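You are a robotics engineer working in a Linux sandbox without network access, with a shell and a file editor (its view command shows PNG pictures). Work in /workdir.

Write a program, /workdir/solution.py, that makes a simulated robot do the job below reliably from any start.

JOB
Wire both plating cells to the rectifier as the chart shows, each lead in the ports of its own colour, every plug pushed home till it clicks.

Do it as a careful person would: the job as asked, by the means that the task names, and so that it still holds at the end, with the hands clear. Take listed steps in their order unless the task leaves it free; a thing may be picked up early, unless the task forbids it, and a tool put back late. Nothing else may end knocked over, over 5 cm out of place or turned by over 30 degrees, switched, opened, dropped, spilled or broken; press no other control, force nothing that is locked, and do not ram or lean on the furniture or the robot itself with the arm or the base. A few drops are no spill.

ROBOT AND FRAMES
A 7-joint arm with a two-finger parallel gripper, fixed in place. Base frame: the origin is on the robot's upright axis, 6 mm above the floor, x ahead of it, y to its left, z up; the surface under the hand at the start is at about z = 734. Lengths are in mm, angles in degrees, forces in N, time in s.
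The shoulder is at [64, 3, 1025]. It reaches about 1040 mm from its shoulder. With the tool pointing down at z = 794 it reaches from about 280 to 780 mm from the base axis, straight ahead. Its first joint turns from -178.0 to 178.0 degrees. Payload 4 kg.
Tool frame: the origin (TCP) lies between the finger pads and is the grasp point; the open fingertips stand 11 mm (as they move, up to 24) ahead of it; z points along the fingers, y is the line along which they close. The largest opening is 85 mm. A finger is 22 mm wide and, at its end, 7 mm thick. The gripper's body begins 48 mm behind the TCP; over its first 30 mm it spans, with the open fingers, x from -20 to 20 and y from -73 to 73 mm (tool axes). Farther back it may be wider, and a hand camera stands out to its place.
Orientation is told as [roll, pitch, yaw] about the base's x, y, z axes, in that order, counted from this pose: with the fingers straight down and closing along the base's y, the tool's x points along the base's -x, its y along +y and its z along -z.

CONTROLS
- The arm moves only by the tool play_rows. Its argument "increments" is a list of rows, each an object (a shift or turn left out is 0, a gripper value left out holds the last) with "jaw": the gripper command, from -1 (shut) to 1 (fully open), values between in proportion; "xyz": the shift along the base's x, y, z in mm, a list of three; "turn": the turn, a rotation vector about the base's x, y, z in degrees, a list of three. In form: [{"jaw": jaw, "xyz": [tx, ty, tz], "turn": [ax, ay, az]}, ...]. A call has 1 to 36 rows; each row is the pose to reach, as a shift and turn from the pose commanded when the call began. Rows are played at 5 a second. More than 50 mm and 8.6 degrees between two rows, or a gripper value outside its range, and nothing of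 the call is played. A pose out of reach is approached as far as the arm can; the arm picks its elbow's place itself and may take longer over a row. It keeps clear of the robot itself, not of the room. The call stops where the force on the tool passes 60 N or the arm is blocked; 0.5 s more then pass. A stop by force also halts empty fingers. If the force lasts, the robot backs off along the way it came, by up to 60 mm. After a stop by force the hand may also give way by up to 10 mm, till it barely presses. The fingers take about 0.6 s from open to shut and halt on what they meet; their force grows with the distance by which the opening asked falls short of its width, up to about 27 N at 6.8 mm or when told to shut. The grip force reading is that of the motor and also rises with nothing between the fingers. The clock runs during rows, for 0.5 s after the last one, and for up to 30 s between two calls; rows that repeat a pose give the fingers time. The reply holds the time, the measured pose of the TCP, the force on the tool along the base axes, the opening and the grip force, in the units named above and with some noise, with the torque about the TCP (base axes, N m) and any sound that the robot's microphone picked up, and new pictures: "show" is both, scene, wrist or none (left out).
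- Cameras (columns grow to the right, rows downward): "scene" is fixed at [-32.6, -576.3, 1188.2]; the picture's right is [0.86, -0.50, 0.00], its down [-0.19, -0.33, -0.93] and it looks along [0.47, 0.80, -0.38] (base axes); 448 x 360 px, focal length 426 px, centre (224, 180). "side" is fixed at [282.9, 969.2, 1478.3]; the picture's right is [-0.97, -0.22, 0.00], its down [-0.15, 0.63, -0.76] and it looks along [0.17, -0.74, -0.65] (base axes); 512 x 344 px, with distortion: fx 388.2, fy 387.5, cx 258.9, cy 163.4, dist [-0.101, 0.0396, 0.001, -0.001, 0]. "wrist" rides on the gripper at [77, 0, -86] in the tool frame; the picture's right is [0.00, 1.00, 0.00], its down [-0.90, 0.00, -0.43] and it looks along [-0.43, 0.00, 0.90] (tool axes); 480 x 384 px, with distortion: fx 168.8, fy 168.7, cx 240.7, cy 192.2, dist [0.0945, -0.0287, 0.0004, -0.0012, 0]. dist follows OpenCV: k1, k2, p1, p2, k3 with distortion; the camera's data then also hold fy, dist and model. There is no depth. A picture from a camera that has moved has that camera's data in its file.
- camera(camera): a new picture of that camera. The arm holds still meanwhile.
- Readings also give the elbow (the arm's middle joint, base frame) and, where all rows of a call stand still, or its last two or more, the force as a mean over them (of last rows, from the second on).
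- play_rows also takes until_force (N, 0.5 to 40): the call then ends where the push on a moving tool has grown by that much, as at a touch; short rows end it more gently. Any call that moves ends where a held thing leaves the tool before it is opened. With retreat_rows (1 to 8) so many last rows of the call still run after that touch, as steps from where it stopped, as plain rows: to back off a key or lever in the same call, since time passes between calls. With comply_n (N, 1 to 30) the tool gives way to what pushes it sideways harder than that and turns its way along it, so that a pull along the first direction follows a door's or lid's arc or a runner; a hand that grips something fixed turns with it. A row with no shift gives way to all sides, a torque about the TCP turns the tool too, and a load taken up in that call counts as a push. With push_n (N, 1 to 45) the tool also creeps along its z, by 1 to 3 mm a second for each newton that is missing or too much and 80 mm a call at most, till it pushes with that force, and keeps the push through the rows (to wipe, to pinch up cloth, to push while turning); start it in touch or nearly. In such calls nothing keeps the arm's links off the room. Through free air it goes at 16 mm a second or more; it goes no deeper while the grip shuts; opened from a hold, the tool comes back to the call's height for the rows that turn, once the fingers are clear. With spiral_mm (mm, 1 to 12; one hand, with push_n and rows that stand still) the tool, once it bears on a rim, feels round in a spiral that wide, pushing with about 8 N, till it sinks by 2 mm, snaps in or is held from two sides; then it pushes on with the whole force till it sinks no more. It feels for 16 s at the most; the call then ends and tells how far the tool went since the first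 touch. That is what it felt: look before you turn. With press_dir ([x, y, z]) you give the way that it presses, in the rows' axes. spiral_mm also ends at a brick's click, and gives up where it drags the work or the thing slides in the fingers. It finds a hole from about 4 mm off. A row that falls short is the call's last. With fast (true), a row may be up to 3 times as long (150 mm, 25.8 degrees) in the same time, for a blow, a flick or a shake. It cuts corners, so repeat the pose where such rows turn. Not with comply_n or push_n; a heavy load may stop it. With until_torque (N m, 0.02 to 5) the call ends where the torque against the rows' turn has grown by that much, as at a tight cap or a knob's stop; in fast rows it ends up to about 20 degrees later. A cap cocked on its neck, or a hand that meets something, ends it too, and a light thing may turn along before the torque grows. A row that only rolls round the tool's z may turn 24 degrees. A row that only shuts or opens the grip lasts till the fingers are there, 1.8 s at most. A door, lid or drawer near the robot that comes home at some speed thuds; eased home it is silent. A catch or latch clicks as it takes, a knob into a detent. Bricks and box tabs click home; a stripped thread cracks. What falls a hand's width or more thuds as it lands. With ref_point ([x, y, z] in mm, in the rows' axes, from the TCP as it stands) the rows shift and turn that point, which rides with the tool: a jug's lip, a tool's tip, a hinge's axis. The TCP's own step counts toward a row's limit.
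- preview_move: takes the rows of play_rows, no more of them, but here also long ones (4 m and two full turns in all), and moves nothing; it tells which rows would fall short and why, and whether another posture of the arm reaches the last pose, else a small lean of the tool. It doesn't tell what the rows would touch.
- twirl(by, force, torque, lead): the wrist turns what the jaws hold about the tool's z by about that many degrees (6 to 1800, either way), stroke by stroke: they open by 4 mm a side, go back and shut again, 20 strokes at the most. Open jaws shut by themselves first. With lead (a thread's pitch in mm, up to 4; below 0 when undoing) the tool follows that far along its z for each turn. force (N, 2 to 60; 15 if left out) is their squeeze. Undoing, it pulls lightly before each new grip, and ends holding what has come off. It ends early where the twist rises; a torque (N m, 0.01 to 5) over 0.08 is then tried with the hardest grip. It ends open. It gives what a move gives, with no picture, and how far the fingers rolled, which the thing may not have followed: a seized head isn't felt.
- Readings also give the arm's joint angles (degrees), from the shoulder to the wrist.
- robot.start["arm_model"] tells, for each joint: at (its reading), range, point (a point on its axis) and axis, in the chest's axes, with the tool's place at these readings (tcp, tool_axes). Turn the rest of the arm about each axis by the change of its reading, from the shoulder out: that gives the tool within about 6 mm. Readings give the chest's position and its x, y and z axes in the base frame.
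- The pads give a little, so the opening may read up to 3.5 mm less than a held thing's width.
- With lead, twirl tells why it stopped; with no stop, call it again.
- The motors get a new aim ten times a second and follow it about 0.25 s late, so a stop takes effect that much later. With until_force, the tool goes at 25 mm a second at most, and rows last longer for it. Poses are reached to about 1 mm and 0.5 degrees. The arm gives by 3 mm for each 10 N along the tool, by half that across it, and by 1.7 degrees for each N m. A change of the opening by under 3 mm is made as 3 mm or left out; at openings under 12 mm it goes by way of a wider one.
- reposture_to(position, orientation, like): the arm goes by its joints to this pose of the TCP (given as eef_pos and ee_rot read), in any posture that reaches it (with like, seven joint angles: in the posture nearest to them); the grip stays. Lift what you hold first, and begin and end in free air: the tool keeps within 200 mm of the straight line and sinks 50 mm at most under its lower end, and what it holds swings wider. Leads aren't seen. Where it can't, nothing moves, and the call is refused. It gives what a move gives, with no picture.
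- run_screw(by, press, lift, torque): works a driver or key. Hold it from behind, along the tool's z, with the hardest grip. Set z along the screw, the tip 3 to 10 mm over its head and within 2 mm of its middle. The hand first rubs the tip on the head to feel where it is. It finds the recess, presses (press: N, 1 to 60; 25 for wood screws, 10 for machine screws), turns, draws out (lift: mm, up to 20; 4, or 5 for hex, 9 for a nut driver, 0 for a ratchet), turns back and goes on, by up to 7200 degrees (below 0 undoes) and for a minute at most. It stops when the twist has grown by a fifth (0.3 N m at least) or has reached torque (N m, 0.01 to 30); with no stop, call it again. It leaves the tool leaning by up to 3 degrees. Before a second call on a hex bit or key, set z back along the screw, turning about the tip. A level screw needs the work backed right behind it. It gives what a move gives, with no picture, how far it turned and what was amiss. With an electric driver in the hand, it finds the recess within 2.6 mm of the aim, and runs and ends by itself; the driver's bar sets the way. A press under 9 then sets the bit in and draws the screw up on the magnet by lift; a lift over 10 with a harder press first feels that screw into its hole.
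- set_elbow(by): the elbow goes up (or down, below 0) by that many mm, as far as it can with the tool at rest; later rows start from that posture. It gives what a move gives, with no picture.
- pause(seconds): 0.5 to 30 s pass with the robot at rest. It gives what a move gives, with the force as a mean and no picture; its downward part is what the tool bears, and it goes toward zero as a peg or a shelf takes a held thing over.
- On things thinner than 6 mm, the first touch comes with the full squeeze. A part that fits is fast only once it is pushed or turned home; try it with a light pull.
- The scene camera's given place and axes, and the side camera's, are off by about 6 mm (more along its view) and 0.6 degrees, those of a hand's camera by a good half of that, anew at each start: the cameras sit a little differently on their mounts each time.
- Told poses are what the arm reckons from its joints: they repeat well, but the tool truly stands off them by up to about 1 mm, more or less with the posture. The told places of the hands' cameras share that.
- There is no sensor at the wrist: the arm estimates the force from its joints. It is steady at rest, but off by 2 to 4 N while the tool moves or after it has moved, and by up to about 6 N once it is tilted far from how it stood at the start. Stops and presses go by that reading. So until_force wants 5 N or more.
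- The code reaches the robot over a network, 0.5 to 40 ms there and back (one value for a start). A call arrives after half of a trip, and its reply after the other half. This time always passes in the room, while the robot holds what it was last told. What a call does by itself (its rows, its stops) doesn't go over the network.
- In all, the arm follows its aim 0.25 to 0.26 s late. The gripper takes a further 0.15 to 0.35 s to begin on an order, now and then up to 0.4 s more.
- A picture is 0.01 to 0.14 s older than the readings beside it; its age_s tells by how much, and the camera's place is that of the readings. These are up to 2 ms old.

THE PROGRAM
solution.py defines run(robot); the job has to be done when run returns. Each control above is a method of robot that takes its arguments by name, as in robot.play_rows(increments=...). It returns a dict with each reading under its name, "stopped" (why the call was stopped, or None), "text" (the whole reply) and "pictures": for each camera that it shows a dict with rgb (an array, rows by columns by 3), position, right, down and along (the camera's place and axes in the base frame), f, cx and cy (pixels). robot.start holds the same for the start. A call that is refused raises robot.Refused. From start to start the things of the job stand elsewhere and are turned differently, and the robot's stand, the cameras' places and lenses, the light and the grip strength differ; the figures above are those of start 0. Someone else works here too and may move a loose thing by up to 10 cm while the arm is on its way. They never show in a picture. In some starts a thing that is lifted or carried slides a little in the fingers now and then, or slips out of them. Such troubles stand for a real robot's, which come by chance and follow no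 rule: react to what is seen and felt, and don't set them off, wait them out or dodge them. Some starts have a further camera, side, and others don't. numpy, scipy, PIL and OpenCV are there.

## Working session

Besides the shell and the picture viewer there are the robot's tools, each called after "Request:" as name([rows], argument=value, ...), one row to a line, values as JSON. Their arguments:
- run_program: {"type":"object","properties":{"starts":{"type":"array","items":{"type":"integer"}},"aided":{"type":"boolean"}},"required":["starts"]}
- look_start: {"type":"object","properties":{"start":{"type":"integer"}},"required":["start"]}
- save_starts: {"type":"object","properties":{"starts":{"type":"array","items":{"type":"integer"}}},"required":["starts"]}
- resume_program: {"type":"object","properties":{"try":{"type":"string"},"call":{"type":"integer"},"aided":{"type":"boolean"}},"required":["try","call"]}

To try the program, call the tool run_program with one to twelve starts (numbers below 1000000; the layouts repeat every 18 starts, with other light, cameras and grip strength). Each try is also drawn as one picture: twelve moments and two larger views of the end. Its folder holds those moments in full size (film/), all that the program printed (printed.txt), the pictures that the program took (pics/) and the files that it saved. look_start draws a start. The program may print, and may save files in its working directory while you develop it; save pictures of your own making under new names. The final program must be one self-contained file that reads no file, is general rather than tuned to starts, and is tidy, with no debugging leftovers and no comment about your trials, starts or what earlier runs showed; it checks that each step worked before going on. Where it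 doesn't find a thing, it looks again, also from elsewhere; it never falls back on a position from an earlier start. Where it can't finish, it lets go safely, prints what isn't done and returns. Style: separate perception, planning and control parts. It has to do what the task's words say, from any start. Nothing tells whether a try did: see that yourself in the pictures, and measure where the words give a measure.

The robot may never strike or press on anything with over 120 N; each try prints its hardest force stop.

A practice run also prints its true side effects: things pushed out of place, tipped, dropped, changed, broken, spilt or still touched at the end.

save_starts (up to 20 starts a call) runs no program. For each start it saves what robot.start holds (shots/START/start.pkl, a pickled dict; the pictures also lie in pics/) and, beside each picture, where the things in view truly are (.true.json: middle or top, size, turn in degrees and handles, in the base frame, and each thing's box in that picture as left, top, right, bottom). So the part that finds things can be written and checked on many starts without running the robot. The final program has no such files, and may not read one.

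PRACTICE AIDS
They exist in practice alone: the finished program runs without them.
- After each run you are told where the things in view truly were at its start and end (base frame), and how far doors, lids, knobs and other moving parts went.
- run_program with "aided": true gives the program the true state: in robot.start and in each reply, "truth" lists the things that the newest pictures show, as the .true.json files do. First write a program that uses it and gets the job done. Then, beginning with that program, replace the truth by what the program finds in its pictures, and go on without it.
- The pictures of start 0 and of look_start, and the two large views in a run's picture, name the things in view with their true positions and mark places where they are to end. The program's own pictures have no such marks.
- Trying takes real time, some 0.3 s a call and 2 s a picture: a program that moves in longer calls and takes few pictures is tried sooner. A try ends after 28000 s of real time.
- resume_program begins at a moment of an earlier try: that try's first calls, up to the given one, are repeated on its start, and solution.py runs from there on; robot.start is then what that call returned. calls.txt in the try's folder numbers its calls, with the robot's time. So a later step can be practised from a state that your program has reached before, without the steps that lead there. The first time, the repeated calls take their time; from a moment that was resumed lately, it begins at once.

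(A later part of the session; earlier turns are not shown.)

```bash
cd /workdir && cat src/00_head.py src/10_models.py src/50_planning.py src/52_cords.py
```

```text
"""Wire both plating cells to the rectifier.

The chart joins each rectifier channel to the cell of the same metal, red port to
red port, black to black and yellow to yellow.  The program finds the panels and the
leads with the hand camera, takes one plug at a time, pushes it in until it clicks,
and looks over the bench again before every next step.

Parts: models, perception, planning, control, the job.  Units: mm, degrees, N.
The bench frame has its origin on the bench top below the middle of the rectifier's
panel, with x into the panel, y to the left and z up.
"""
import functools
import itertools
from dataclasses import dataclass, field

import cv2
import numpy as np
from scipy import ndimage
from scipy.optimize import least_squares, minimize
from scipy.spatial.transform import Rotation


# ======================================================================================
# Models: sizes of the things and of the hand, and a little geometry
# ======================================================================================

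COLOURS = ("red", "black", "yellow")
METALS = ("zinc", "nickel")
ROUGH_BENCH_Z = 740.0              # base frame; only to aim the first pictures

PORT_HEIGHT = 40.0
PORT_RADIUS = 12.0
RECTIFIER_PORTS = (-110.0, -70.0, -30.0, 30.0, 70.0, 110.0)
CELL_PORTS = (-44.0, 0.0, 44.0)
CELL_SEARCH_AT = (-80.0, 260.0)    # where beside the rectifier the search for a cell begins
# Boxes (low corner, high corner), from the foot of the panel's middle.
RECTIFIER_BOXES = (((0, -135, 0), (120, 135, 116)),)
CELL_BOXES = (((0, -74, 0), (112, 74, 71)), ((24, -66, 0), (112, 66, 137)),
              ((45, -66, 0), (118, 66, 174)), ((42, -92, 0), (70, 92, 4)))

# A plug's frame: origin in the middle of its body, x towards the pin.
PLUG_HALF_LENGTH = 15.0
PLUG_HALF_WIDTH = 7.0
PLUG_DIAGONAL = 19.3
PIN_TIP = 31.0
PLUG_TAIL = -25.0                  # end of the sleeve, where the cord comes out
CORD_LENGTH = 360.0
CORD_RADIUS = 2.0

TOOL_DOWN = np.diag([-1.0, 1.0, -1.0])
CAMERA_IN_TOOL = np.array([77.0, 0.0, -86.0])
CAMERA_LEAN = 25.5                 # between the hand camera's axis and the fingers
FINGER_REACH = 24.3                # fingertips ahead of the TCP when nearly shut
OPEN_FINGERTIP = (11.0, -1.8, 7.2)  # the corner that the camera sees; y counts from half the opening
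FINGER_HALF_WIDTH = 11.0
FINGER_THICKNESS = 7.5
WRIST_BEHIND_TCP = 309.5
FULL_OPENING = 85.0
UP = np.array([0.0, 0.0, 1.0])


def wrap(angle):
    return (angle + 180.0) % 360.0 - 180.0


def ahead(yaw):
    """Level unit vector(s) of a heading."""
    yaw = np.radians(yaw)
    return np.stack([np.cos(yaw), np.sin(yaw), np.zeros_like(yaw)], axis=-1)


def bearing(vector):
    return float(np.degrees(np.arctan2(vector[1], vector[0])))


def about_z(yaw):
    return Rotation.from_euler("z", yaw, degrees=True).as_matrix()


def grid(xs, ys, zs):
    """All combinations of the coordinates, without the axes that hold only one value."""
    return np.stack(np.meshgrid(xs, ys, zs, indexing="ij"), axis=-1).squeeze().astype(float)


def corners(low, high):
    return np.array(list(itertools.product(*zip(low, high))), float)


@dataclass
class Frame:
    """A frame within another one, turned by the yaw, with its x axis pointing down by the dip."""
    origin: np.ndarray
    yaw: float = 0.0
    dip: float = 0.0

    @property
    def axes(self):
        return Rotation.from_euler("yz", [self.dip, self.yaw], degrees=True).as_matrix()

    def outward(self, points):
        return np.asarray(points, float) @ self.axes.T + self.origin

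    def inward(self, points):
        return (np.asarray(points, float) - self.origin) @ self.axes


def lying_at(tail, yaw):
    """Frame of a plug that lies on the bench with its cord's end at that place."""
    return Frame(np.array([*tail[:2], PLUG_HALF_WIDTH]) - PLUG_TAIL * ahead(yaw), yaw)


def resting_height(dip):
    """Height of the middle of a plug that touches the bench with an edge or with its pin."""
    cos, sin = np.cos(np.radians(dip)), np.sin(np.radians(dip))
    return max(PLUG_HALF_WIDTH * cos + PLUG_HALF_LENGTH * abs(sin), CORD_RADIUS + PIN_TIP * sin)


@dataclass
class Pose:
    """The hand: its TCP, its heading, and how far the fingers lean forward from straight down."""
    tcp: np.ndarray
    yaw: float = 0.0
    lean: float = 0.0

    @classmethod
    def with_camera_at(cls, place, yaw, lean):
        return cls(np.asarray(place, float) - cls(UP, yaw, lean).axes @ CAMERA_IN_TOOL, yaw, lean)

    @classmethod
    def looking_at(cls, target, distance, yaw, lean):
        slant = np.radians(lean + CAMERA_LEAN)
        sight = np.sin(slant) * ahead(yaw) - np.cos(slant) * UP
        return cls.with_camera_at(target - distance * sight, yaw, lean)

    @property
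    def axes(self):
        return Rotation.from_euler("yz", [-self.lean, self.yaw], degrees=True).as_matrix() @ TOOL_DOWN

    def shifted(self, by):
        return Pose(self.tcp + by, self.yaw, self.lean)

    def at_height(self, z):
        return self.shifted((z - self.tcp[2]) * UP)

    def towards(self, other, part):
        return Pose(self.tcp + part * (other.tcp - self.tcp), self.yaw + part * (other.yaw - self.yaw),
                    self.lean + part * (other.lean - self.lean))

    def steps_to(self, other, shift, turn):
        """Evenly spaced poses up to the other one, no farther apart than the shift and turn."""
        count = max(np.linalg.norm(other.tcp - self.tcp) / shift,
                    np.hypot(other.yaw - self.yaw, other.lean - self.lean) / turn, 1.0)
        count = int(np.ceil(count))
        return [self.towards(other, (k + 1) / count) for k in range(count)]


def poses_along(waypoints, shift, turn):
    return [pose for a, b in zip(waypoints, waypoints[1:]) for pose in a.steps_to(b, shift, turn)]


@dataclass(eq=False)
class Port:
    place: np.ndarray
    colour: str
    metal: str
    unit: str
    wired: bool = False
    clicked: bool = False

    def __str__(self):
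        return f"{self.colour} port of the {self.metal} {self.unit}"

    @property
    def seat(self):
        """Frame of a plug that is home in this port."""
        return Frame(self.place - PLUG_HALF_LENGTH * ahead(0.0))


@dataclass(eq=False)
class Unit:
    """The rectifier or a cell, placed by the foot of its panel's middle."""
    foot: np.ndarray
    offsets: tuple
    shape: tuple

    @property
    def port_places(self):
        return self.foot + grid([0.0], self.offsets, [PORT_HEIGHT])

    @property
    def boxes(self):
        return [(self.foot + low, self.foot + high) for low, high in self.shape]


@dataclass
class Bench:
    """What is known of the work place."""
    frame: Frame                                                       # within the base frame
    mount: np.ndarray = field(default_factory=lambda: np.zeros(6))     # the hand camera's error
    units: list = field(default_factory=list)
    ports: list = field(default_factory=list)
    attempts: list = field(default_factory=list)                       # places where a lead was taken before

    @property
    def boxes(self):
        return [box for unit in self.units for box in unit.boxes]

    def mate(self, port):
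        """The port that the chart joins this one to."""
        return next(p for p in self.ports if p is not port and (p.colour, p.metal) == (port.colour, port.metal))

    def attempts_near(self, place):
        return sum(np.linalg.norm((place - other)[:2]) < 15.0 for other in self.attempts)


@dataclass(eq=False)
class Plug:
    """One end of a lead: loose on the bench, or home in a port."""
    colour: str
    frame: Frame
    score: float = 1.0             # how surely it was seen
    port: Port = None
    partner: "Plug" = None
    cord: np.ndarray = None        # points along the cord, from this plug on
    tilted: Frame = None           # its exact frame, if a cord keeps it from lying flat

    @property
    def place(self):
        return self.frame.origin

    @property
    def dip(self):
        return self.tilted.dip if self.tilted else 0.0

    @property
    def nose(self):
        return self.frame.outward([PLUG_HALF_LENGTH, 0.0, 0.0])

    @property
    def tail(self):
        return self.frame.outward([PLUG_TAIL, 0.0, 0.0])


@dataclass
class Grip:
    """How the fingers take something that lies along a frame's x, at the height of a plug's axis."""
    lean: float
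    along: float                   # the pads' middle
    above_bench: float             # the fingers' lowest corner
    opening: float

    def pose(self, frame):
        lean = np.radians(self.lean)
        rise = self.above_bench + FINGER_REACH * np.cos(lean) + FINGER_HALF_WIDTH * abs(np.sin(lean))
        rise -= PLUG_HALF_WIDTH
        return Pose(frame.outward([self.along - rise * np.tan(lean), 0.0, rise]), frame.yaw, self.lean)


class Trouble(Exception):
    """A step did not work."""


# ======================================================================================
# Planning
# ======================================================================================

CARRY_HEIGHT = 62.0                # of a held plug's axis: above the plugs that are home
LOOK_HEIGHT = 60.0                 # above a grip, for the last look
LANES = (0.0, -230.0, -300.0)      # how far out a plug may be led across the bench
DRAW_BACK = 35.0                   # takes a plug's nose out from under a cord
PORT_LEANS = (10.0, 38.0)          # the hand has room at the ports between these
STAND_OFF = 12.0                   # of the pin before its port
GRIPS = (*[Grip(lean, along, 1.2, 24.0) for along in (-4.0, -9.0) for lean in (20.0, 12.0, 28.0, 36.0)],
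         Grip(10.0, -3.0, 5.0, 24.0), Grip(10.0, -9.0, 5.0, 24.0))       # the best first


# ---- Room for the hand ---------------------------------------------------------------

def hand_points(opening):
    """Tool-frame points that fill the hand's outline."""
    gap = opening / 2
    parts = (((-11, gap + 8, -12), (11, FINGER_REACH)), ((-15, gap + 18, -22), (15, -12)),
             ((-20, gap + 33, -35), (20, -20)), ((-20, 60, -55), (20, -35)), ((-20, 70, -103), (20, -55)),
             ((-38, 38, -220), (38, -85)), ((-57, 20, -122), (-35, -85)), ((40, 22, -125), (98, -80)),
             ((0, 46, -165), (80, -145)))
    boxes = [((x0, -half, z0), (x1, half, z1)) for (x0, half, z0), (x1, z1) in parts]
    return np.vstack([grid(*[np.linspace(a, b, int((b - a) / 14) + 2) for a, b in zip(*box)]).reshape(-1, 3)
                      for box in boxes])


def distance_to_boxes(points, boxes):
    low, high = np.swapaxes(boxes, 0, 1)
    outside = np.maximum(np.maximum(low - points[:, None], points[:, None] - high), 0.0)
    return float(np.sqrt((outside ** 2).sum(axis=-1).min()))


def by_lane(start, end, lane):
    """Waypoints that cross the bench no nearer to the panels than the lane's x."""
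    return [start, *[pose.shifted(min(lane - pose.tcp[0], 0.0) * ahead(0.0)) for pose in (start, end)], end]


class Room:
    """Where the hand can go: the arm's reach, and the fixed things in the way."""

    HAND = hand_points(24.0)

    def __init__(self, bench, shoulder):
        self.bench, self.shoulder = bench, shoulder
        size = np.array([PLUG_HALF_LENGTH - PLUG_TAIL, PLUG_HALF_WIDTH, PLUG_HALF_WIDTH])
        self.boxes = bench.boxes + [((port.place - size) * [1, 1, 0], port.place + size * [0, 1, 1])
                                    for port in bench.ports if port.wired]

    def reaches(self, pose):
        wrist = pose.tcp - WRIST_BEHIND_TCP * pose.axes[:, 2] - self.shoulder
        return 260.0 < np.linalg.norm(wrist) < 700.0 and abs(pose.yaw - bearing(wrist)) < 115.0

    def clearance(self, pose, held=np.zeros((0, 3))):
        return distance_to_boxes(pose.tcp + np.vstack([self.HAND, held]) @ pose.axes.T, self.boxes)

    def clearance_along(self, waypoints, held=np.zeros((0, 3))):
        return min(self.clearance(pose, held) for pose in poses_along(waypoints, 15.0, 10.0))

    def admits(self, pose):
        """Whether the hand can come down to this pose from above."""
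        return self.reaches(pose) and self.reaches(pose.shifted(LOOK_HEIGHT * UP)) and self.clearance(pose) > 3.0

    def viewpoint(self, target, distance, yaw, lean):
        """A pose within reach that looks at the target, as near to the given heading and lean as may be."""
        changes = itertools.product(range(-60, 61, 10), range(-24, 37, 3))
        poses = (Pose.looking_at(np.asarray(target, float), distance, yaw + turn, lean + tilt)
                 for turn, tilt in sorted(changes, key=lambda change: abs(change[0]) + 2 * abs(change[1])))
        return next((pose for pose in poses if self.reaches(pose) and self.clearance(pose) > 15.0), None)

    def way_over(self, start, end):
        """Waypoints for the empty hand, high enough to pass over everything."""
        for height in range(85, 260, 25):
            way = [pose.at_height(max(pose.tcp[2], height)) for pose in (start, end)]
            if self.clearance_along(way) >= 15.0:
                break
        return [*way, end]

    def way_round(self, start, end, held, lane):
        """Waypoints for carrying a plug low over the bench and round the cells, in that lane if it can be."""
        options = []
        for x, lean in itertools.product((lane, -110.0, -150.0, -190.0), (end.lean, 8.0)):
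            way = by_lane(start, end, x)
            way[1].lean = way[2].lean = lean
            length = sum(np.linalg.norm(a.tcp - b.tcp) for a, b in zip(way, way[1:]))
            short = sum(not self.reaches(pose) for pose in poses_along(way, 40.0, 20.0))
            tight = max(10.0 - self.clearance_along(way, held), 0.0)
            cost = length + 4.0 * max(x - lane, 0.0) + 5.0 * abs(lean - end.lean) + 50.0 * tight ** 2 + 300.0 * short
            options.append((cost, way[1:]))
        return min(options, key=lambda option: option[0])[1]


# ---- How a lead follows the hand -----------------------------------------------------

LINKS = 18
STIFFNESS, PLUG_FRICTION = 8500.0, 17.0       # both in terms of one link's friction on the bench
LOOSE_CURL = 2.0                              # the squared bends of a lead that lies in a narrow U


def chain_of(plug):
    """A lead as a chain of complex points: this plug's nose, the links of the cord, the other nose."""
    part = np.linspace(0.0, 1.0, len(plug.cord))
    near_gap, far_gap = plug.tail - plug.cord[0], plug.partner.tail - plug.cord[-1]
    cord = plug.cord + np.outer(1.0 - part, near_gap) + np.outer(part, far_gap)
    cord = np.interp(np.linspace(0.0, 1.0, LINKS + 1), part, cord @ [1, 1j, 0])
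    return np.array([plug.nose @ [1, 1j, 0], *cord, plug.partner.nose @ [1, 1j, 0]])


def bends(chain):
    return np.diff(np.unwrap(np.angle(np.diff(chain))))


def coils(plug):
    """How many full turns will be left in the cord when both plugs face the panels."""
    turning = np.degrees(bends(chain_of(plug)).sum()) + plug.frame.yaw - plug.partner.frame.yaw
    return abs(turning) // 360.0


def lead_from(chain, colour, ports):
    """The first plug of the lead that lies along a chain, with its ends in those ports."""
    lengths = np.arange(0.0, CORD_LENGTH + 1.0, CORD_STEP)
    flat = np.interp(lengths, np.linspace(0.0, CORD_LENGTH, LINKS + 1), chain[1:-1])
    sag = ramp(lengths, 155.0, 25.0)
    raised = np.maximum(sag * bool(ports[0]), sag[::-1] * bool(ports[1]))
    cord = np.column_stack([flat.real, flat.imag, CORD_RADIUS + (PORT_HEIGHT - CORD_RADIUS) * raised])
    plugs = []
    for (nose, tail), port, points in zip((chain[:2], chain[:-3:-1]), ports, (cord, cord[::-1])):
        frame = port.seat if port else lying_at(points[0], np.angle(nose - tail, deg=True))
        plugs.append(Plug(colour, frame, port=port, cord=points))
    plugs[0].partner, plugs[1].partner = plugs[::-1]
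    return plugs[0]


def follow(chain, way, anchored):
    """A springy chain that slides on the bench, once its first link has gone along with the hand's way.

    Returns its points and its strain, the sum of the squares of what its joints were bent by.
    """
    lengths, rest = np.abs(np.diff(chain)), np.unwrap(np.angle(np.diff(chain)))
    count = np.arange(len(lengths))
    friction = np.where(count < len(count) - 2, 1.0, 500.0 if anchored else PLUG_FRICTION)
    joints = np.diff(np.eye(len(count)), axis=0)
    spring, outer = STIFFNESS * joints.T @ joints, np.maximum.outer(count, count)
    held, angles = chain[0] - way[0].tcp @ [1, 1j, 0], rest.copy()
    for pose in poses_along(way, 20.0, 12.0):
        turn = np.radians(pose.yaw - way[0].yaw)
        first, angles[0] = pose.tcp @ [1, 1j, 0] + held * np.exp(1j * turn), rest[0] + turn
        for _ in range(4):
            links = lengths * np.exp(1j * angles)
            slid = first + np.cumsum(links) - chain[1:]
            drag, swing = friction / (np.abs(slid) + 0.01), (1j * links).conj()
            slope = (swing * np.cumsum((drag * slid)[::-1])[::-1]).real + spring @ (angles - rest)
            curve = np.outer(swing, swing.conj()).real * np.cumsum(drag[::-1])[::-1][outer] + spring
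            angles[1:] -= np.clip(np.linalg.solve(curve[1:, 1:], slope[1:]), -0.3, 0.3)
        chain = first + np.cumsum(np.append(0.0, lengths * np.exp(1j * angles)))
    return chain, float((np.diff(angles - rest) ** 2).sum())


def predict(plug, link, way, port=None):
    """The plug as it will lie, and the cord's strain, after that link of its lead is moved; link 0 is the plug."""
    chain = chain_of(plug)
    near, near_strain = follow(chain[link + 1::-1], way, False) if link else (chain[:0], 0.0)
    far, far_strain = follow(chain[link:], way, bool(plug.partner.port))
    chain = np.append(near[:1:-1], far)
    strain = min(near_strain + far_strain, 2.0) + 0.4 * max((bends(chain) ** 2).sum() - LOOSE_CURL, 0.0)
    return lead_from(chain, plug.colour, (port, plug.partner.port)), strain
```

```bash
cd /workdir && cat src/54_holds.py src/56_order.py src/60_arm.py
```

```text
# ---- Taking hold ---------------------------------------------------------------------

def plug_outline(plug):
    """Points on the top of a plug."""
    body = grid(np.arange(-15.0, 16.0, 5.0), [-5.0, 5.0], [PLUG_HALF_WIDTH]).reshape(-1, 3)
    return plug.frame.outward(np.vstack([body, grid([-20.0, 20.0, 25.0, 29.0], [0.0], [CORD_RADIUS])]))


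@functools.lru_cache(maxsize=512)
def lead_outline(plug):
    """Points on the top of a plug's whole lead."""
    return np.vstack([plug_outline(plug), plug.cord + CORD_RADIUS * UP, plug_outline(plug.partner)])


def other_leads(plug, leads):
    return [lead[0] for lead in leads if plug not in lead]


def things_around(plug, link, leads):
    """Points of all that the fingers must keep off when they take that link of a plug's lead."""
    along = np.linspace(0.0, CORD_LENGTH, len(plug.cord)) - (link - 0.5) * CORD_LENGTH / LINKS
    ends = (plug.partner, plug) if link else (plug.partner,)
    return np.vstack([plug.cord[np.abs(along) > 50.0] + CORD_RADIUS * UP, *map(plug_outline, ends),
                      *map(lead_outline, other_leads(plug, leads))])


def intrusion(grip, frame, things):
    """How deep the points reach into the space that the fingers need for a grip; 0 if they keep clear."""
    x, y, z = frame.inward(things).T
    lean = np.radians(abs(grip.lean))
    from_heel = np.sign(grip.lean) * (x - grip.along) + FINGER_HALF_WIDTH / np.cos(lean)
    sole = grip.above_bench + np.clip(from_heel - 4.0, 0.0, 22.0) * np.tan(lean)
    depth = np.minimum(FINGER_HALF_WIDTH + 5.0 - np.abs(x - grip.along),
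                       grip.opening / 2 + FINGER_THICKNESS + 4.0 - np.abs(y))
    on_top = (np.abs(y) < PLUG_HALF_WIDTH) | (z + frame.origin[2] > sole)
    return float(depth[on_top].max(initial=0.0))


def crossed(plug, things, rear):
    """Whether something lies across a plug, between that place along it and the pin's tip."""
    x, y, _ = plug.frame.inward(things).T
    return bool(((x > rear) & (x < PIN_TIP + 4.0) & (np.abs(y) < PLUG_HALF_WIDTH + 1.0)).any())


def levelling_lean(plug, lean):
    """The lean at a port that best levels a plug that was taken with the given lean."""
    return float(np.clip(lean + plug.dip, *PORT_LEANS))


def levelling_grips(plug):
    """The grips with which a plug can be held about as level as is possible, the best first."""
    slants = [abs(grip.lean + plug.dip - levelling_lean(plug, grip.lean)) for grip in GRIPS]
    return [GRIPS[k] for k in np.argsort(slants, kind="stable") if slants[k] < min(slants) + 5.0]


def free_grip(plug, leads, room):
    """The best grip for plugging in that takes the plug and nothing else, or None; after a failure, the next best."""
    things, failures = things_around(plug, 0, leads), room.bench.attempts_near(plug.place)
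    grips = [grip for grip in levelling_grips(plug)
             if intrusion(grip, plug.frame, things) < 1.5 and room.admits(grip.pose(plug.frame))]
    return grips[failures % len(grips)] if grips and failures < 2 and plug.score > SURELY_SEEN else None


@functools.lru_cache(maxsize=4096)
def weaving(plug, other):
    """How close behind a plug another lead crosses its cord, from 0 to 1."""
    crossings = gaps_between(plug.cord[:30], lead_outline(other)).min(axis=1) < CORD_STEP
    return float((crossings * np.linspace(1.0, 0.0, 30)).max())


@functools.lru_cache(maxsize=4096)
def crowding(plug, other):
    """How likely another lead is to be in the way at a plug, up to about 3; tall things count from farther off."""
    points = lead_outline(other)
    x, y, _ = plug.frame.inward(points).T
    gap, tall = np.hypot(np.maximum(np.abs(x + 4.0) - 12.0, 0.0), y), ramp(points[:, 2], 6.0, 13.0)
    return float(((2.0 + tall) * ramp(gap - 14.0 * tall, 30.0, 6.0)).max()) + 0.5 * weaving(plug, other)


def self_crowding(plug):
    """How likely a plug's own cord is to be in the way, or to kink because it crosses itself."""
    looped = np.triu(gaps_between(plug.cord, plug.cord) < CORD_STEP, 8).any()
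    return 2.5 * float(ramp(gaps_between(plug.place[None], plug.cord[20:]).min(), 45.0, 20.0)) + 0.6 * looped


def awkwardness(plug, room):
    """How hard it is for the hand to get at a plug where it lies, leaving the cords aside."""
    clearance = 0.0
    for pose in (grip.pose(plug.frame) for grip in GRIPS[:4]):
        if clearance < 16.0 and room.reaches(pose):
            clearance = max(clearance, room.clearance(pose))
    return float(2.5 * ramp(clearance, 16.0, 0.0) + 2.0 * ramp(abs(plug.frame.yaw), 50.0, 180.0) + remoteness(plug))


def remoteness(plug):
    """How near a plug or its cord comes to the bench's edges."""
    return 5.0 * float(ramp(-plug.place[0], 290.0, 370.0) + ramp(abs(plug.place[1]), 480.0, 640.0)
                       + ramp(-plug.cord[:, 0].min(), 430.0, 540.0))


# ---- The order of the plugs ----------------------------------------------------------

@dataclass(eq=False)
class PlugIn:
    """Take a plug, lead it along a lane and push it into a port."""
    plug: Plug
    port: Port
    lane: float
    result: Plug                   # the same plug, as its lead will lie afterwards
    cost: float = 0.0
    then: list = field(default_factory=list)       # the ways to go on with this lead
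    grip: Grip = None
    draw_back: float = 0.0

    def hindrance(self, other):
        """How much another lead is in the way; a cord that passes under it would hook it on the way out to a lane."""
        hooked = bool(self.lane and (other.port or other.partner.port))
        return crowding(self.plug, other) + 2.5 * hooked * weaving(self.plug, other)


def plugging(plug, port, lane, room):
    """The step that takes a plug to a port, with the step for the other end if that is loose too."""
    way = by_lane(Pose(plug.place, plug.frame.yaw), Pose(port.seat.origin), lane)
    result, strain = predict(plug, 0, way, port)
    step = PlugIn(plug, port, lane, result, awkwardness(plug, room) + strain - lane / 800.0)
    if lane and not all(room.reaches(Pose(pose.tcp, pose.yaw, 12.0)) for pose in poses_along(way[1:3], 60.0, 90.0)):
        step.cost += 3.0
    if plug.partner.port:
        step.cost += 0.7 * awkwardness(plug, room)       # it can no longer be drawn out by the other end
    else:
        step.then = [plugging(result.partner, room.bench.mate(port), 0.0, room)]
        step.cost += np.linalg.norm(result.partner.place - plug.partner.place) / 250.0 + self_crowding(result.partner)
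    return step


def ways_to_wire(leads, room):
    """For each lead, the best few steps to go on with; a loose lead is given the circuit on its own side."""
    bench, ways = room.bench, {lead: [] for lead in leads}
    for lead, plug in ((lead, plug) for lead in leads for plug in lead):
        if plug.partner.port and not plug.port and not bench.mate(plug.partner.port).wired:
            ways[lead] = [plugging(plug, bench.mate(plug.partner.port), 0.0, room)]
    for colour in COLOURS:
        loose = [lead for lead in leads if lead[0].colour == colour and not (lead[0].port or lead[1].port)]
        circuits = [(port, bench.mate(port)) for port in bench.ports
                    if (port.colour, port.unit) == (colour, "cell") and not (port.wired or bench.mate(port).wired)]
        matchings = [list(zip(a, b)) for a in itertools.permutations(loose) for b in itertools.permutations(circuits)]
        for lead, ports in min(matchings, key=lambda pairs: sum(
                sum(plug.place[1] - port.place[1] for plug, port in zip(*pair)) ** 2 for pair in pairs)):
            steps = [plugging(plug, port, lane, room) for plug, port, lane in itertools.product(lead, ports, LANES)]
            steps.sort(key=lambda step: step.cost + step.then[0].cost)
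            ways[lead] = steps[:2] + [next(step for step in steps[2:] if step.plug is not steps[0].plug)]
    return ways


def reason_to_wait(step, leads, room):
    """Cost of taking a step right now: a blocked plug may come free later, or else will only get buried."""
    plug = step.plug
    cost = 0.5 * room.bench.attempts_near(plug.place) - 0.1 * bool(plug.partner.port)
    if step.grip:
        return cost
    staying = [lead for lead in leads if plug in lead or (lead[0].port and lead[1].port)]
    return cost + (-0.8 if plug.partner.port and not free_grip(plug, staying, room) else 0.6)


def plan_order(leads, room):
    """The remaining steps, in the order that leaves each plug as free as may be when its turn comes."""
    start = tuple(PlugIn(None, None, 0.0, lead[0], then=steps) for lead, steps in ways_to_wire(leads, room).items())
    plans = [(0.0, start, [])]
    while any(last.then for last in plans[0][1]):
        best = {}
        for cost, state, steps in plans:
            begun = sum(bool(last.port and last.then) for last in state)
            for k, step in ((k, step) for k, last in enumerate(state) for step in last.then):
                others = state[:k] + state[k + 1:]
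                total = cost + step.cost + 0.15 * begun + sum(step.hindrance(other.result) for other in others)
                if not steps:
                    step.grip = free_grip(step.plug, leads, room)
                    total += reason_to_wait(step, leads, room)
                after = (*others[:k], step, *others[k:])
                key = tuple(last if last.then else None for last in after)
                if key not in best or total < best[key][0]:
                    best[key] = total, after, [*steps, step]
        plans = list(best.values())
    return plans[0][2]


# ======================================================================================
# Control
# ======================================================================================

class Arm:
    """Moves the hand through bench-frame poses and keeps the latest readings."""

    ROWS_PER_CALL = 36

    def __init__(self, robot, bench):
        self.robot, self.bench = robot, bench
        self.shoulder_in_base = np.add(robot.start["chest position"], robot.start["arm_model"]["point"][1])
        self.clicks = self.pops = 0                  # plugs heard to go home, and to come out
        self._note(robot.start)
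        self._aim_at_measured()

    def _note(self, reply):
        self.reply = reply
        heard = str(reply.get("heard"))
        self.clicks += "snap" in heard or "click" in heard
        self.pops += "pop" in heard

    def _measured(self):
        turn = Rotation.from_euler("xyz", self.reply["ee_rot"], degrees=True).as_matrix()
        return np.array(self.reply["eef_pos"], float), turn @ TOOL_DOWN

    def _aim_at_measured(self):
        self.aim = self._measured()

    def _in_base(self, pose):
        return self.bench.frame.outward(pose.tcp), about_z(self.bench.frame.yaw) @ pose.axes

    def _in_bench(self, tcp, axes):
        turn = Rotation.from_matrix(about_z(-self.bench.frame.yaw) @ axes @ TOOL_DOWN)
        _, pitch, yaw = turn.as_euler("xyz", degrees=True)
        return Pose(self.bench.frame.inward(tcp), yaw, -pitch)

    @property
    def pose(self):
        return self._in_bench(*self._measured())

    @property
    def aimed_pose(self):
        return self._in_bench(*self.aim)

    @property
    def shoulder(self):
        return self.bench.frame.inward(self.shoulder_in_base)

    @property
    def force(self):
        return np.array(self.reply["contact_force"], float) @ about_z(self.bench.frame.yaw)

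    @property
    def opening(self):
        return float(self.reply["width"])

    @property
    def joints(self):
        return self.reply["joint angles"]

    @property
    def why_stopped(self):
        return str(self.reply["stopped"] or "out of reach").split(" (")[0].split(";")[0]

    def look(self):
        picture = self.robot.camera(camera="wrist")["pictures"]["wrist"]
        return View(picture, self.bench, self._measured(), self.opening)

    def _rows(self, poses, opening=None):
        rows = []
        for tcp, axes in map(self._in_base, poses):
            turn = Rotation.from_matrix(axes @ self.aim[1].T).as_rotvec(degrees=True)
            rows.append({"xyz": (tcp - self.aim[0]).tolist(), "turn": turn.tolist()})
            if opening is not None:
                rows[-1]["jaw"] = 2.0 * opening / FULL_OPENING - 1.0
        return rows

    def spaced(self, waypoints, step):
        """Poses from the present aim through the waypoints, no more than a step apart."""
        stops = [self.aimed_pose, *waypoints]
        legs = [(a, b) for a, b in zip(stops, stops[1:])
                if not np.allclose([*a.tcp, a.yaw, a.lean], [*b.tcp, b.yaw, b.lean], atol=0.05)]
        return [pose for a, b in legs for pose in a.steps_to(b, step, 7.0)] or [stops[-1]]

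    def play(self, waypoints, step=35.0, opening=None, dwell=0, **options):
        """Go through the waypoints; False if the arm stopped or fell short on the way."""
        poses = self.spaced(waypoints, step) + [waypoints[-1]] * dwell
        for first in range(0, len(poses), self.ROWS_PER_CALL):
            part = poses[first:first + self.ROWS_PER_CALL]
            self._note(self.robot.play_rows(increments=self._rows(part, opening), **options))
            if self.reply["stopped"] or "out of reach" in self.reply["text"]:
                self._aim_at_measured()
                return False
            self.aim = self._in_base(part[-1])
        return True

    def move(self, *waypoints, **options):
        if not self.play(waypoints, **options):
            raise Trouble(f"the arm did not get through: {self.why_stopped}")

    def take_posture(self, pose, like):
        tcp, axes = self._in_base(pose)
        angles = Rotation.from_matrix(axes @ TOOL_DOWN).as_euler("xyz", degrees=True)
        try:
            self._note(self.robot.reposture_to(position=tcp.tolist(), orientation=angles.tolist(), like=like))
        except self.robot.Refused:
            return False
        self._aim_at_measured()
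        return not self.reply["stopped"]
```

```bash
cd /workdir && cat src/65_hand.py src/70_job.py
```

```text
class Hand:
    """Takes plugs and cords, carries them, pushes plugs home and lets go."""

    OPEN, ASTRIDE, ON_CORD = 24.0, 7.0, 2.5                  # openings; a cord is not squeezed flat
    TOUCH, SNAG, PROBE, PUSH = 8.0, 12.0, 17.0, 40.0         # forces
    SEATED = 18.0                  # the push goes on to this force after the click
    YIELD = 0.25                   # mm for each newton of side load on a pin
    BEHIND = Grip(20.0, -37.0, 0.0, 20.0)
    HOME = PIN_TIP - PLUG_HALF_LENGTH
    RIM = -1.5                     # the depth at which a pin meets the face of a port
    SWING, MOST_SLIP = 3.0, 9.0
    SEARCH = ((0, 0), (0, 2), (0, -2), (0, 4), (0, -4), (0, 6), (0, -6), (2, 0), (-2, 0))      # to the left, up

    def __init__(self, arm):
        self.arm = arm
        self.pin = None            # tool-frame place of the held plug's pin tip
        self.level_lean = None     # the hand's lean at which that plug is level
        self.taken_at = None       # the pose in which it lay on the bench
        self._begin_push()

    @property
    def room(self):
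        return Room(self.arm.bench, self.arm.shoulder)

    def travel(self, pose, opening=OPEN):
        self.arm.move(*self.room.way_over(self.arm.aimed_pose, pose), step=48.0, opening=opening)

    def _set_opening(self, opening):
        self.arm.play([self.arm.aimed_pose], opening=opening, dwell=3)

    def _lower(self, pose):
        """Lower the hand to a pose, stopping at a touch; how far it stayed above it."""
        if not self.arm.play([pose], step=5.0, until_force=self.TOUCH):
            self.arm.play([pose.at_height(self.arm.pose.tcp[2] + 0.5)])
        return self.arm.pose.tcp[2] - pose.tcp[2]

    def _grasp(self, pose, opening):
        self.arm.move(pose.shifted(45.0 * UP))
        if self._lower(pose) > 4.5:
            raise Trouble("the fingers came down on something")
        self._set_opening(opening)

    def _holds_plug(self):
        """Whether the fingers hold a plug alone: by its sides, or by its edges if a twisted cord has rolled it."""
        return abs(self.arm.opening - 2 * PLUG_HALF_WIDTH) < 2.0 or abs(self.arm.opening - PLUG_DIAGONAL) < 1.0

    def _check_hold(self):
        if not self._holds_plug():
            raise Trouble(f"the fingers stand {self.arm.opening:.1f} mm apart, which is not a plug's width")

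    def _lead_along(self, *waypoints):
        """Move what is held slowly; if the cord catches, give it slack again."""
        track = self.arm.spaced(waypoints, 5.0)
        if not self.arm.play(waypoints, step=5.0, until_force=self.SNAG):
            why = self.arm.why_stopped
            reached = np.argmin([np.linalg.norm(pose.tcp - self.arm.pose.tcp) for pose in track])
            self.arm.play(track[reached::-1][:8], step=5.0)
            raise Trouble(f"the lead could not be moved: {why}")

    def shift(self, step):
        self._grasp(step.way[0], self.ON_CORD if step.hold.link else 0.0)
        if self.arm.opening > 2 * PLUG_HALF_WIDTH and not self._holds_plug():
            raise Trouble("the fingers caught more than one thing")
        self._lead_along(*step.way[1:-1])
        self._lower(step.way[-1])

    def take(self, plug, grip, draw_back):
        self._grasp(grip.pose(plug.frame), 0.0)
        self._check_hold()
        pose, raised = self.arm.pose, self.arm.opening / 2 - PLUG_HALF_WIDTH
        tip = plug.tilted.outward([PIN_TIP, 0.0, 0.0]) if plug.tilted else plug.frame.outward([PIN_TIP, 0.0, raised])
        self.pin, self.level_lean = (tip - pose.tcp) @ pose.axes * [1, 0, 1], levelling_lean(plug, pose.lean)
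        if draw_back:
            self._lead_along(self.arm.aimed_pose.shifted(2.0 * UP - draw_back * ahead(pose.yaw)))
        self.taken_at = Pose(self.arm.pose.tcp, pose.yaw, pose.lean)

    def _with_pin_at(self, port, depth, aside=(0.0, 0.0)):
        pose = Pose(port.place + [depth, *aside], 0.0, self.level_lean)
        return pose.shifted(-pose.axes @ self.pin)

    def _pin_from(self, port):
        pose = self.arm.pose
        return pose.tcp + pose.axes @ self.pin - port.place

    def _carry(self, end, lane=0.0):
        height = CARRY_HEIGHT - (end.axes @ self.pin)[2]
        lifted = self.arm.aimed_pose.at_height(height)
        self._lead_along(lifted, *self.room.way_round(lifted, end.at_height(height), self.pin[None], lane), end)

    def carry_to(self, port, lane):
        self._carry(self._with_pin_at(port, -STAND_OFF), lane)
        self._check_hold()

    def _advance(self, distance, force):
        self.arm.play([self.arm.aimed_pose.shifted(distance * ahead(0.0))], step=1.5, until_force=force)

    def _begin_push(self):
        self.idle_force, self.clicks_before = self.arm.force, self.arm.clicks

    def _clicked(self):
        return self.arm.clicks > self.clicks_before

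    def _ease_off(self):
        self.arm.play([Pose(self.arm.pose.tcp - ahead(0.0), 0.0, self.arm.aimed_pose.lean)], step=3.0)

    def _try_pin(self, port, aside):
        """Advance the pin at that place beside the port's middle."""
        self.arm.move(self._with_pin_at(port, -6.0, aside), step=4.0)
        self.arm.move(self.arm.aimed_pose.shifted([0.0, *(aside - self._pin_from(port)[1:])]))
        self._begin_push()
        self._advance(self.HOME + 4.0, self.PROBE)
        self._ease_off()
        self._check_hold()

    def _pin_is_in(self):
        """Whether the pin is held from both sides, so that the hand cannot swing to the left and right."""
        middle, reached = self.arm.aimed_pose, []
        for side in (1, -1, 0):
            self.arm.play([middle.shifted(side * self.SWING * ahead(90.0))], step=3.0)
            reached.append(self.arm.pose.tcp[1])
        return np.ptp(reached) < self.SWING

    def find_hole(self, port):
        """Try the pin on the port's middle, then around it; a touch on the rim tells how far the plug has slid."""
        slid = 0.0
        for aside in self.SEARCH:
            self._try_pin(port, aside)
            early = self.RIM - self._pin_from(port)[0]
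            if self._clicked() or self._pin_is_in():
                return
            self.pin, slid = self.pin + early * ahead(0.0) @ self.arm.pose.axes, slid + early
            if abs(slid) > self.MOST_SLIP:
                raise Trouble("the plug has slipped too far in the fingers")
        raise Trouble(f"the pin did not find the {port}")

    def _push(self, most):
        """Push on in short steps, yielding sideways, until the force or the way is used up; the hardest force."""
        end, hardest = self.arm.pose.tcp[0] + most, 0.0
        for _ in range(16):
            load = self.arm.force - self.idle_force
            hardest = max(hardest, -load[0])
            if -load[0] > (self.SEATED if self._clicked() else self.PUSH) or self.arm.pose.tcp[0] > end:
                break
            self.arm.play([self.arm.aimed_pose.shifted([3.0, *(self.YIELD * load[1:])])], step=1.5)
        self._ease_off()
        return hardest

    def press(self, port):
        """Push a plug that sticks in a port by its shoulders, the fingers astride its cord; True at a click."""
        pose = self.BEHIND.pose(port.seat)
        self._set_opening(self.BEHIND.opening)
        self._lead_along(pose.at_height(max(pose.tcp[2], self.arm.pose.tcp[2])), pose)
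        self._set_opening(self.ASTRIDE)
        self._begin_push()
        if self._push(self.HOME) < self.TOUCH and not self._clicked():
            port.wired = port.clicked = False
            raise Trouble(f"the fingers met no plug in the {port}")
        return self._clicked()

    def _draw_out(self, port):
        """Take a plug in a port again and pull; True if it came out in the fingers."""
        self._set_opening(self.OPEN)
        self.arm.play([self._with_pin_at(port, self.HOME - 3.0)], step=5.0, until_force=self.TOUCH)
        self._set_opening(0.0)
        self._advance(-self.HOME - STAND_OFF, self.PUSH)
        return self._holds_plug() and self._pin_from(port)[0] < 0.0

    def push_home(self, port):
        """Push the held plug home, by its shoulders if need be; one that does not click is drawn out if it comes."""
        self._push(self.HOME + 5.0 - self._pin_from(port)[0])
        if not (self._clicked() or self._pin_is_in()):
            raise Trouble(f"the pin slid off the {port}")
        taken_at, self.taken_at, port.wired = self.taken_at, None, True
        port.clicked = self._clicked() or self.press(port)
        if not port.clicked:
            self.taken_at = taken_at
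            if self._draw_out(port):
                port.wired = False
                raise Trouble(f"the plug did not click in the {port}")
            self.taken_at = None

    def put_back(self):
        """Lay a plug that is still held where it was taken from, or failing that below the hand."""
        try:
            self._lead_along(self.arm.aimed_pose.shifted(-STAND_OFF * ahead(0.0)))
            self._carry(self.taken_at.shifted(15.0 * UP))
        except Trouble as trouble:
            print(f"Laying the plug down here: {trouble}.")
        self._lower(self.arm.aimed_pose.at_height(self.taken_at.tcp[2] + 1.0))

    def let_go(self):
        """Lay down what is held, open the fingers and lift the hand clear."""
        if self.taken_at and self.arm.opening > CORD_RADIUS:
            self.put_back()
        self.taken_at = None
        pose = self.arm.aimed_pose
        for opening in (self.OPEN, 2 * self.OPEN) if pose.tcp[2] < 85.0 else ():
            self._set_opening(opening)
            if self.arm.play([pose.at_height(95.0)], step=5.0, until_force=self.SNAG):
                break
            self.arm.play([pose], step=5.0, until_force=self.TOUCH)


# ======================================================================================
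# The job
# ======================================================================================

class Job:
    """Learns the bench, then looks, plans and acts until every port has its plug."""

    MOST_STEPS, MOST_SETBACKS = 60, 12
    WORK_HEADING = 22.0            # the bench is looked for here first
    PANEL_VIEWS = ((260, 0, 22), (250, 35, 15), (240, -35, 25), (205, 0, 25))      # distance, heading, lean
    SURVEY_SPOTS = ((-70, -380), (-70, -125), (-70, 125), (-70, 380),
                    (-230, 380), (-230, 125), (-230, -125), (-230, -380))
    VIEW_CHANGES = ((0.0, 1.0), (15.0, 1.25), (-15.0, 0.8))                        # turn, spread
    REST_HEIGHT = 220.0

    def __init__(self, robot):
        self.bench = Bench(Frame(ROUGH_BENCH_Z * UP))
        self.arm = Arm(robot, self.bench)
        self.hand = Hand(self.arm)

    def _over_shoulder(self, heading, distance, height, lean):
        return Pose(self.arm.shoulder * [1, 1, 0] + distance * ahead(heading) + height * UP, heading, lean)

    def take_work_posture(self):
        """Flip the wrist, so that the hand can turn far to both sides."""
        heading = self.WORK_HEADING
        like = [heading - 40, 40, -80, 90, -130, -80, -40]
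        for distance, height, lean in ((390, 340, 10), (470, 300, 35), (480, 260, 45), (420, 260, 35)):
            pose = self._over_shoulder(heading, distance, height, lean)
            if self.arm.take_posture(pose, like) or self.arm.play([pose]) and self.arm.take_posture(pose, like):
                return

    def keep_posture(self):
        """Go back to the work posture if the elbow or the wrist has swung over, or a joint is near its end."""
        _, _, elbow_roll, _, forearm_roll, wrist_bend, hand_roll = self.arm.joints
        if elbow_roll > 0.0 or wrist_bend > -5.0 or max(abs(forearm_roll), abs(hand_roll)) > 172.0:
            self.withdraw()
            self.arm.play([Pose(self._over_shoulder(self.WORK_HEADING, 420, 340, 0).tcp, self.arm.aimed_pose.yaw)])
            self.take_work_posture()

    def learn_bench(self):
        """Find the rectifier, the cells and their ports; if that fails, look again from other places."""
        for turn, spread in self.VIEW_CHANGES:
            try:
                self.find_station(turn)
                return self.measure_ports(turn, np.sqrt(spread))
            except Trouble as trouble:
                print(f"Looking again: {trouble}.")
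                self.bench.frame, self.bench.mount = Frame(ROUGH_BENCH_Z * UP), np.zeros(6)
        raise Trouble("the ports were not found")

    def find_station(self, turn):
        for side in (0, -25, 25, -55, 55):
            self.arm.move(self._over_shoulder(self.WORK_HEADING + turn + side, 470, 340, 25), opening=FULL_OPENING)
            found = find_rectifier(self.arm.look())
            if found:
                self.bench.frame = Frame(self.bench.frame.outward(found.origin), self.bench.frame.yaw + found.yaw)
                feet = [np.array([*CELL_SEARCH_AT, 0.0]) * [1, side, 1] for side in (1, -1)]
                self.bench.units = [Unit(np.zeros(3), RECTIFIER_PORTS, RECTIFIER_BOXES),
                                    *[Unit(foot, CELL_PORTS, CELL_BOXES) for foot in feet]]
                return
        raise Trouble("the rectifier was not found")

    def measure_ports(self, turn, scale):
        """Look at each panel from several sides, and fit the ports' places and the hand camera's error."""
        views, sightings = [], []
        for unit in self.bench.units:
            for distance, heading, lean in self.PANEL_VIEWS:
                pose = self.hand.room.viewpoint(unit.foot + PORT_HEIGHT * UP, scale * distance, heading + turn, lean)
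                if pose:
                    self.hand.travel(pose, FULL_OPENING)
                    views.append(self.arm.look())
                    known = any(sighting[1] is unit for sighting in sightings)
                    sightings += sight_ports(views[-1], unit, 10 if known else 40)
                if sightings:
                    adjust_bench(self.bench, sightings)
        sightings = [each for view in views for unit in self.bench.units for each in sight_ports(view, unit, 0)]
        if len(sightings) < 30 or adjust_bench(self.bench, sightings, sight_fingertips(views)) > 1.0:
            raise Trouble("the ports could not be measured")
        self.bench.ports = read_ports(self.bench, sightings)

    def survey(self, setbacks):
        """Look over the bench and find the leads; after a setback, from other places and farther to the sides."""
        heading, spread = self.VIEW_CHANGES[setbacks % len(self.VIEW_CHANGES)]
        spots = np.array(self.SURVEY_SPOTS) * [1.0, spread]
        views = []
        for x, y in np.roll(spots, -np.linalg.norm(spots - self.arm.pose.tcp[:2], axis=1).argmin(), axis=0):
            pose = self.hand.room.viewpoint([x, y, 0.0], 325.0, heading, 0.0)
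            if pose:
                self.hand.travel(pose)
                views.append(self.arm.look())
        lead_map = LeadMap(views)
        for port in self.bench.ports:
            if port.wired and looks_empty(lead_map, port):
                print(f"There is no plug in the {port} any more.")
                port.wired = port.clicked = False
        return [lead for colour in COLOURS for lead in find_leads(lead_map, colour, self.bench)]

    def approach(self, plug, pose, opening, check):
        """Go over a grip and, if asked, check from there that the plug still lies where it was seen."""
        self.hand.travel(pose.shifted(LOOK_HEIGHT * UP), opening)
        if check:
            seen = fit_plug([lead_evidence(self.arm.look())], plug.colour, plug.frame)
            if seen.score < 0.25 or (np.abs(plug.frame.inward(seen.place)[:2]) > [10.0, 5.0]).any():
                raise Trouble(f"the {plug.colour} plug is no longer where it was seen")

    def carry_out(self, step):
        if isinstance(step, Shift):
            self.bench.attempts.append(step.way[0].tcp)
            self.approach(step.plug, step.way[0], step.hold.grip.opening, check=False)
            self.hand.shift(step)
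        else:
            first_attempt = not self.bench.attempts_near(step.plug.place)
            self.bench.attempts.append(step.plug.place)
            self.approach(step.plug, step.grip.pose(step.plug.frame), step.grip.opening, check=first_attempt)
            self.hand.take(step.plug, step.grip, step.draw_back)
            self.hand.carry_to(step.port, step.lane)
            self.hand.find_hole(step.port)
            self.hand.push_home(step.port)
            self.bench.attempts.pop()

    def _all_wired(self):
        return all(port.wired for port in self.bench.ports)

    def _clicks_missing(self):
        return self.arm.clicks - self.arm.pops < sum(port.wired for port in self.bench.ports)

    def press_loose_plugs(self):
        """If a plug was heard to come out but all still sit in their ports, press them until it clicks again."""
        for port in sorted(self.bench.ports, key=lambda port: port.clicked):
            if port.wired and self._clicks_missing():
                try:
                    self.hand.travel(Hand.BEHIND.pose(port.seat).shifted(35.0 * UP))
                    port.clicked |= self.hand.press(port)
                except Trouble as trouble:
                    print(f"Pressing at the {port} did not work: {trouble}.")
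                self.hand.let_go()

    def wire(self):
        setbacks = 0
        for _ in range(self.MOST_STEPS):
            try:
                self.keep_posture()
                leads = self.survey(setbacks)
                if self._all_wired():
                    self.press_loose_plugs()
                    if self._all_wired():
                        return
                else:
                    self.carry_out(plan_step(leads, self.hand.room))
                setbacks = 0
            except Trouble as trouble:
                print(f"Trying again: {trouble}.")
                setbacks += 1
            self.hand.let_go()
            if setbacks > self.MOST_SETBACKS:
                raise Trouble("too many steps in a row failed")

    def withdraw(self):
        self.hand.let_go()
        pose = self.arm.aimed_pose
        self.arm.play([pose.at_height(max(pose.tcp[2], self.REST_HEIGHT))])

    def report(self):
        undone = [f"the {port} " + ("holds a plug that did not click" if port.wired else "is empty")
                  for port in self.bench.ports if not port.clicked] if self.bench.ports else ["no plug was put in"]
        if not undone and self._clicks_missing():
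            undone = ["a plug was heard to come loose and did not click again"]
        print(f"Not done: {'; '.join(undone)}." if undone else "Both cells are wired, and every plug clicked home.")


def run(robot):
    job = Job(robot)
    try:
        job.take_work_posture()
        job.learn_bench()
        job.wire()
    except (Trouble, robot.Refused) as trouble:
        print(f"Stopped: {trouble}.")
    job.withdraw()
    job.report()
```

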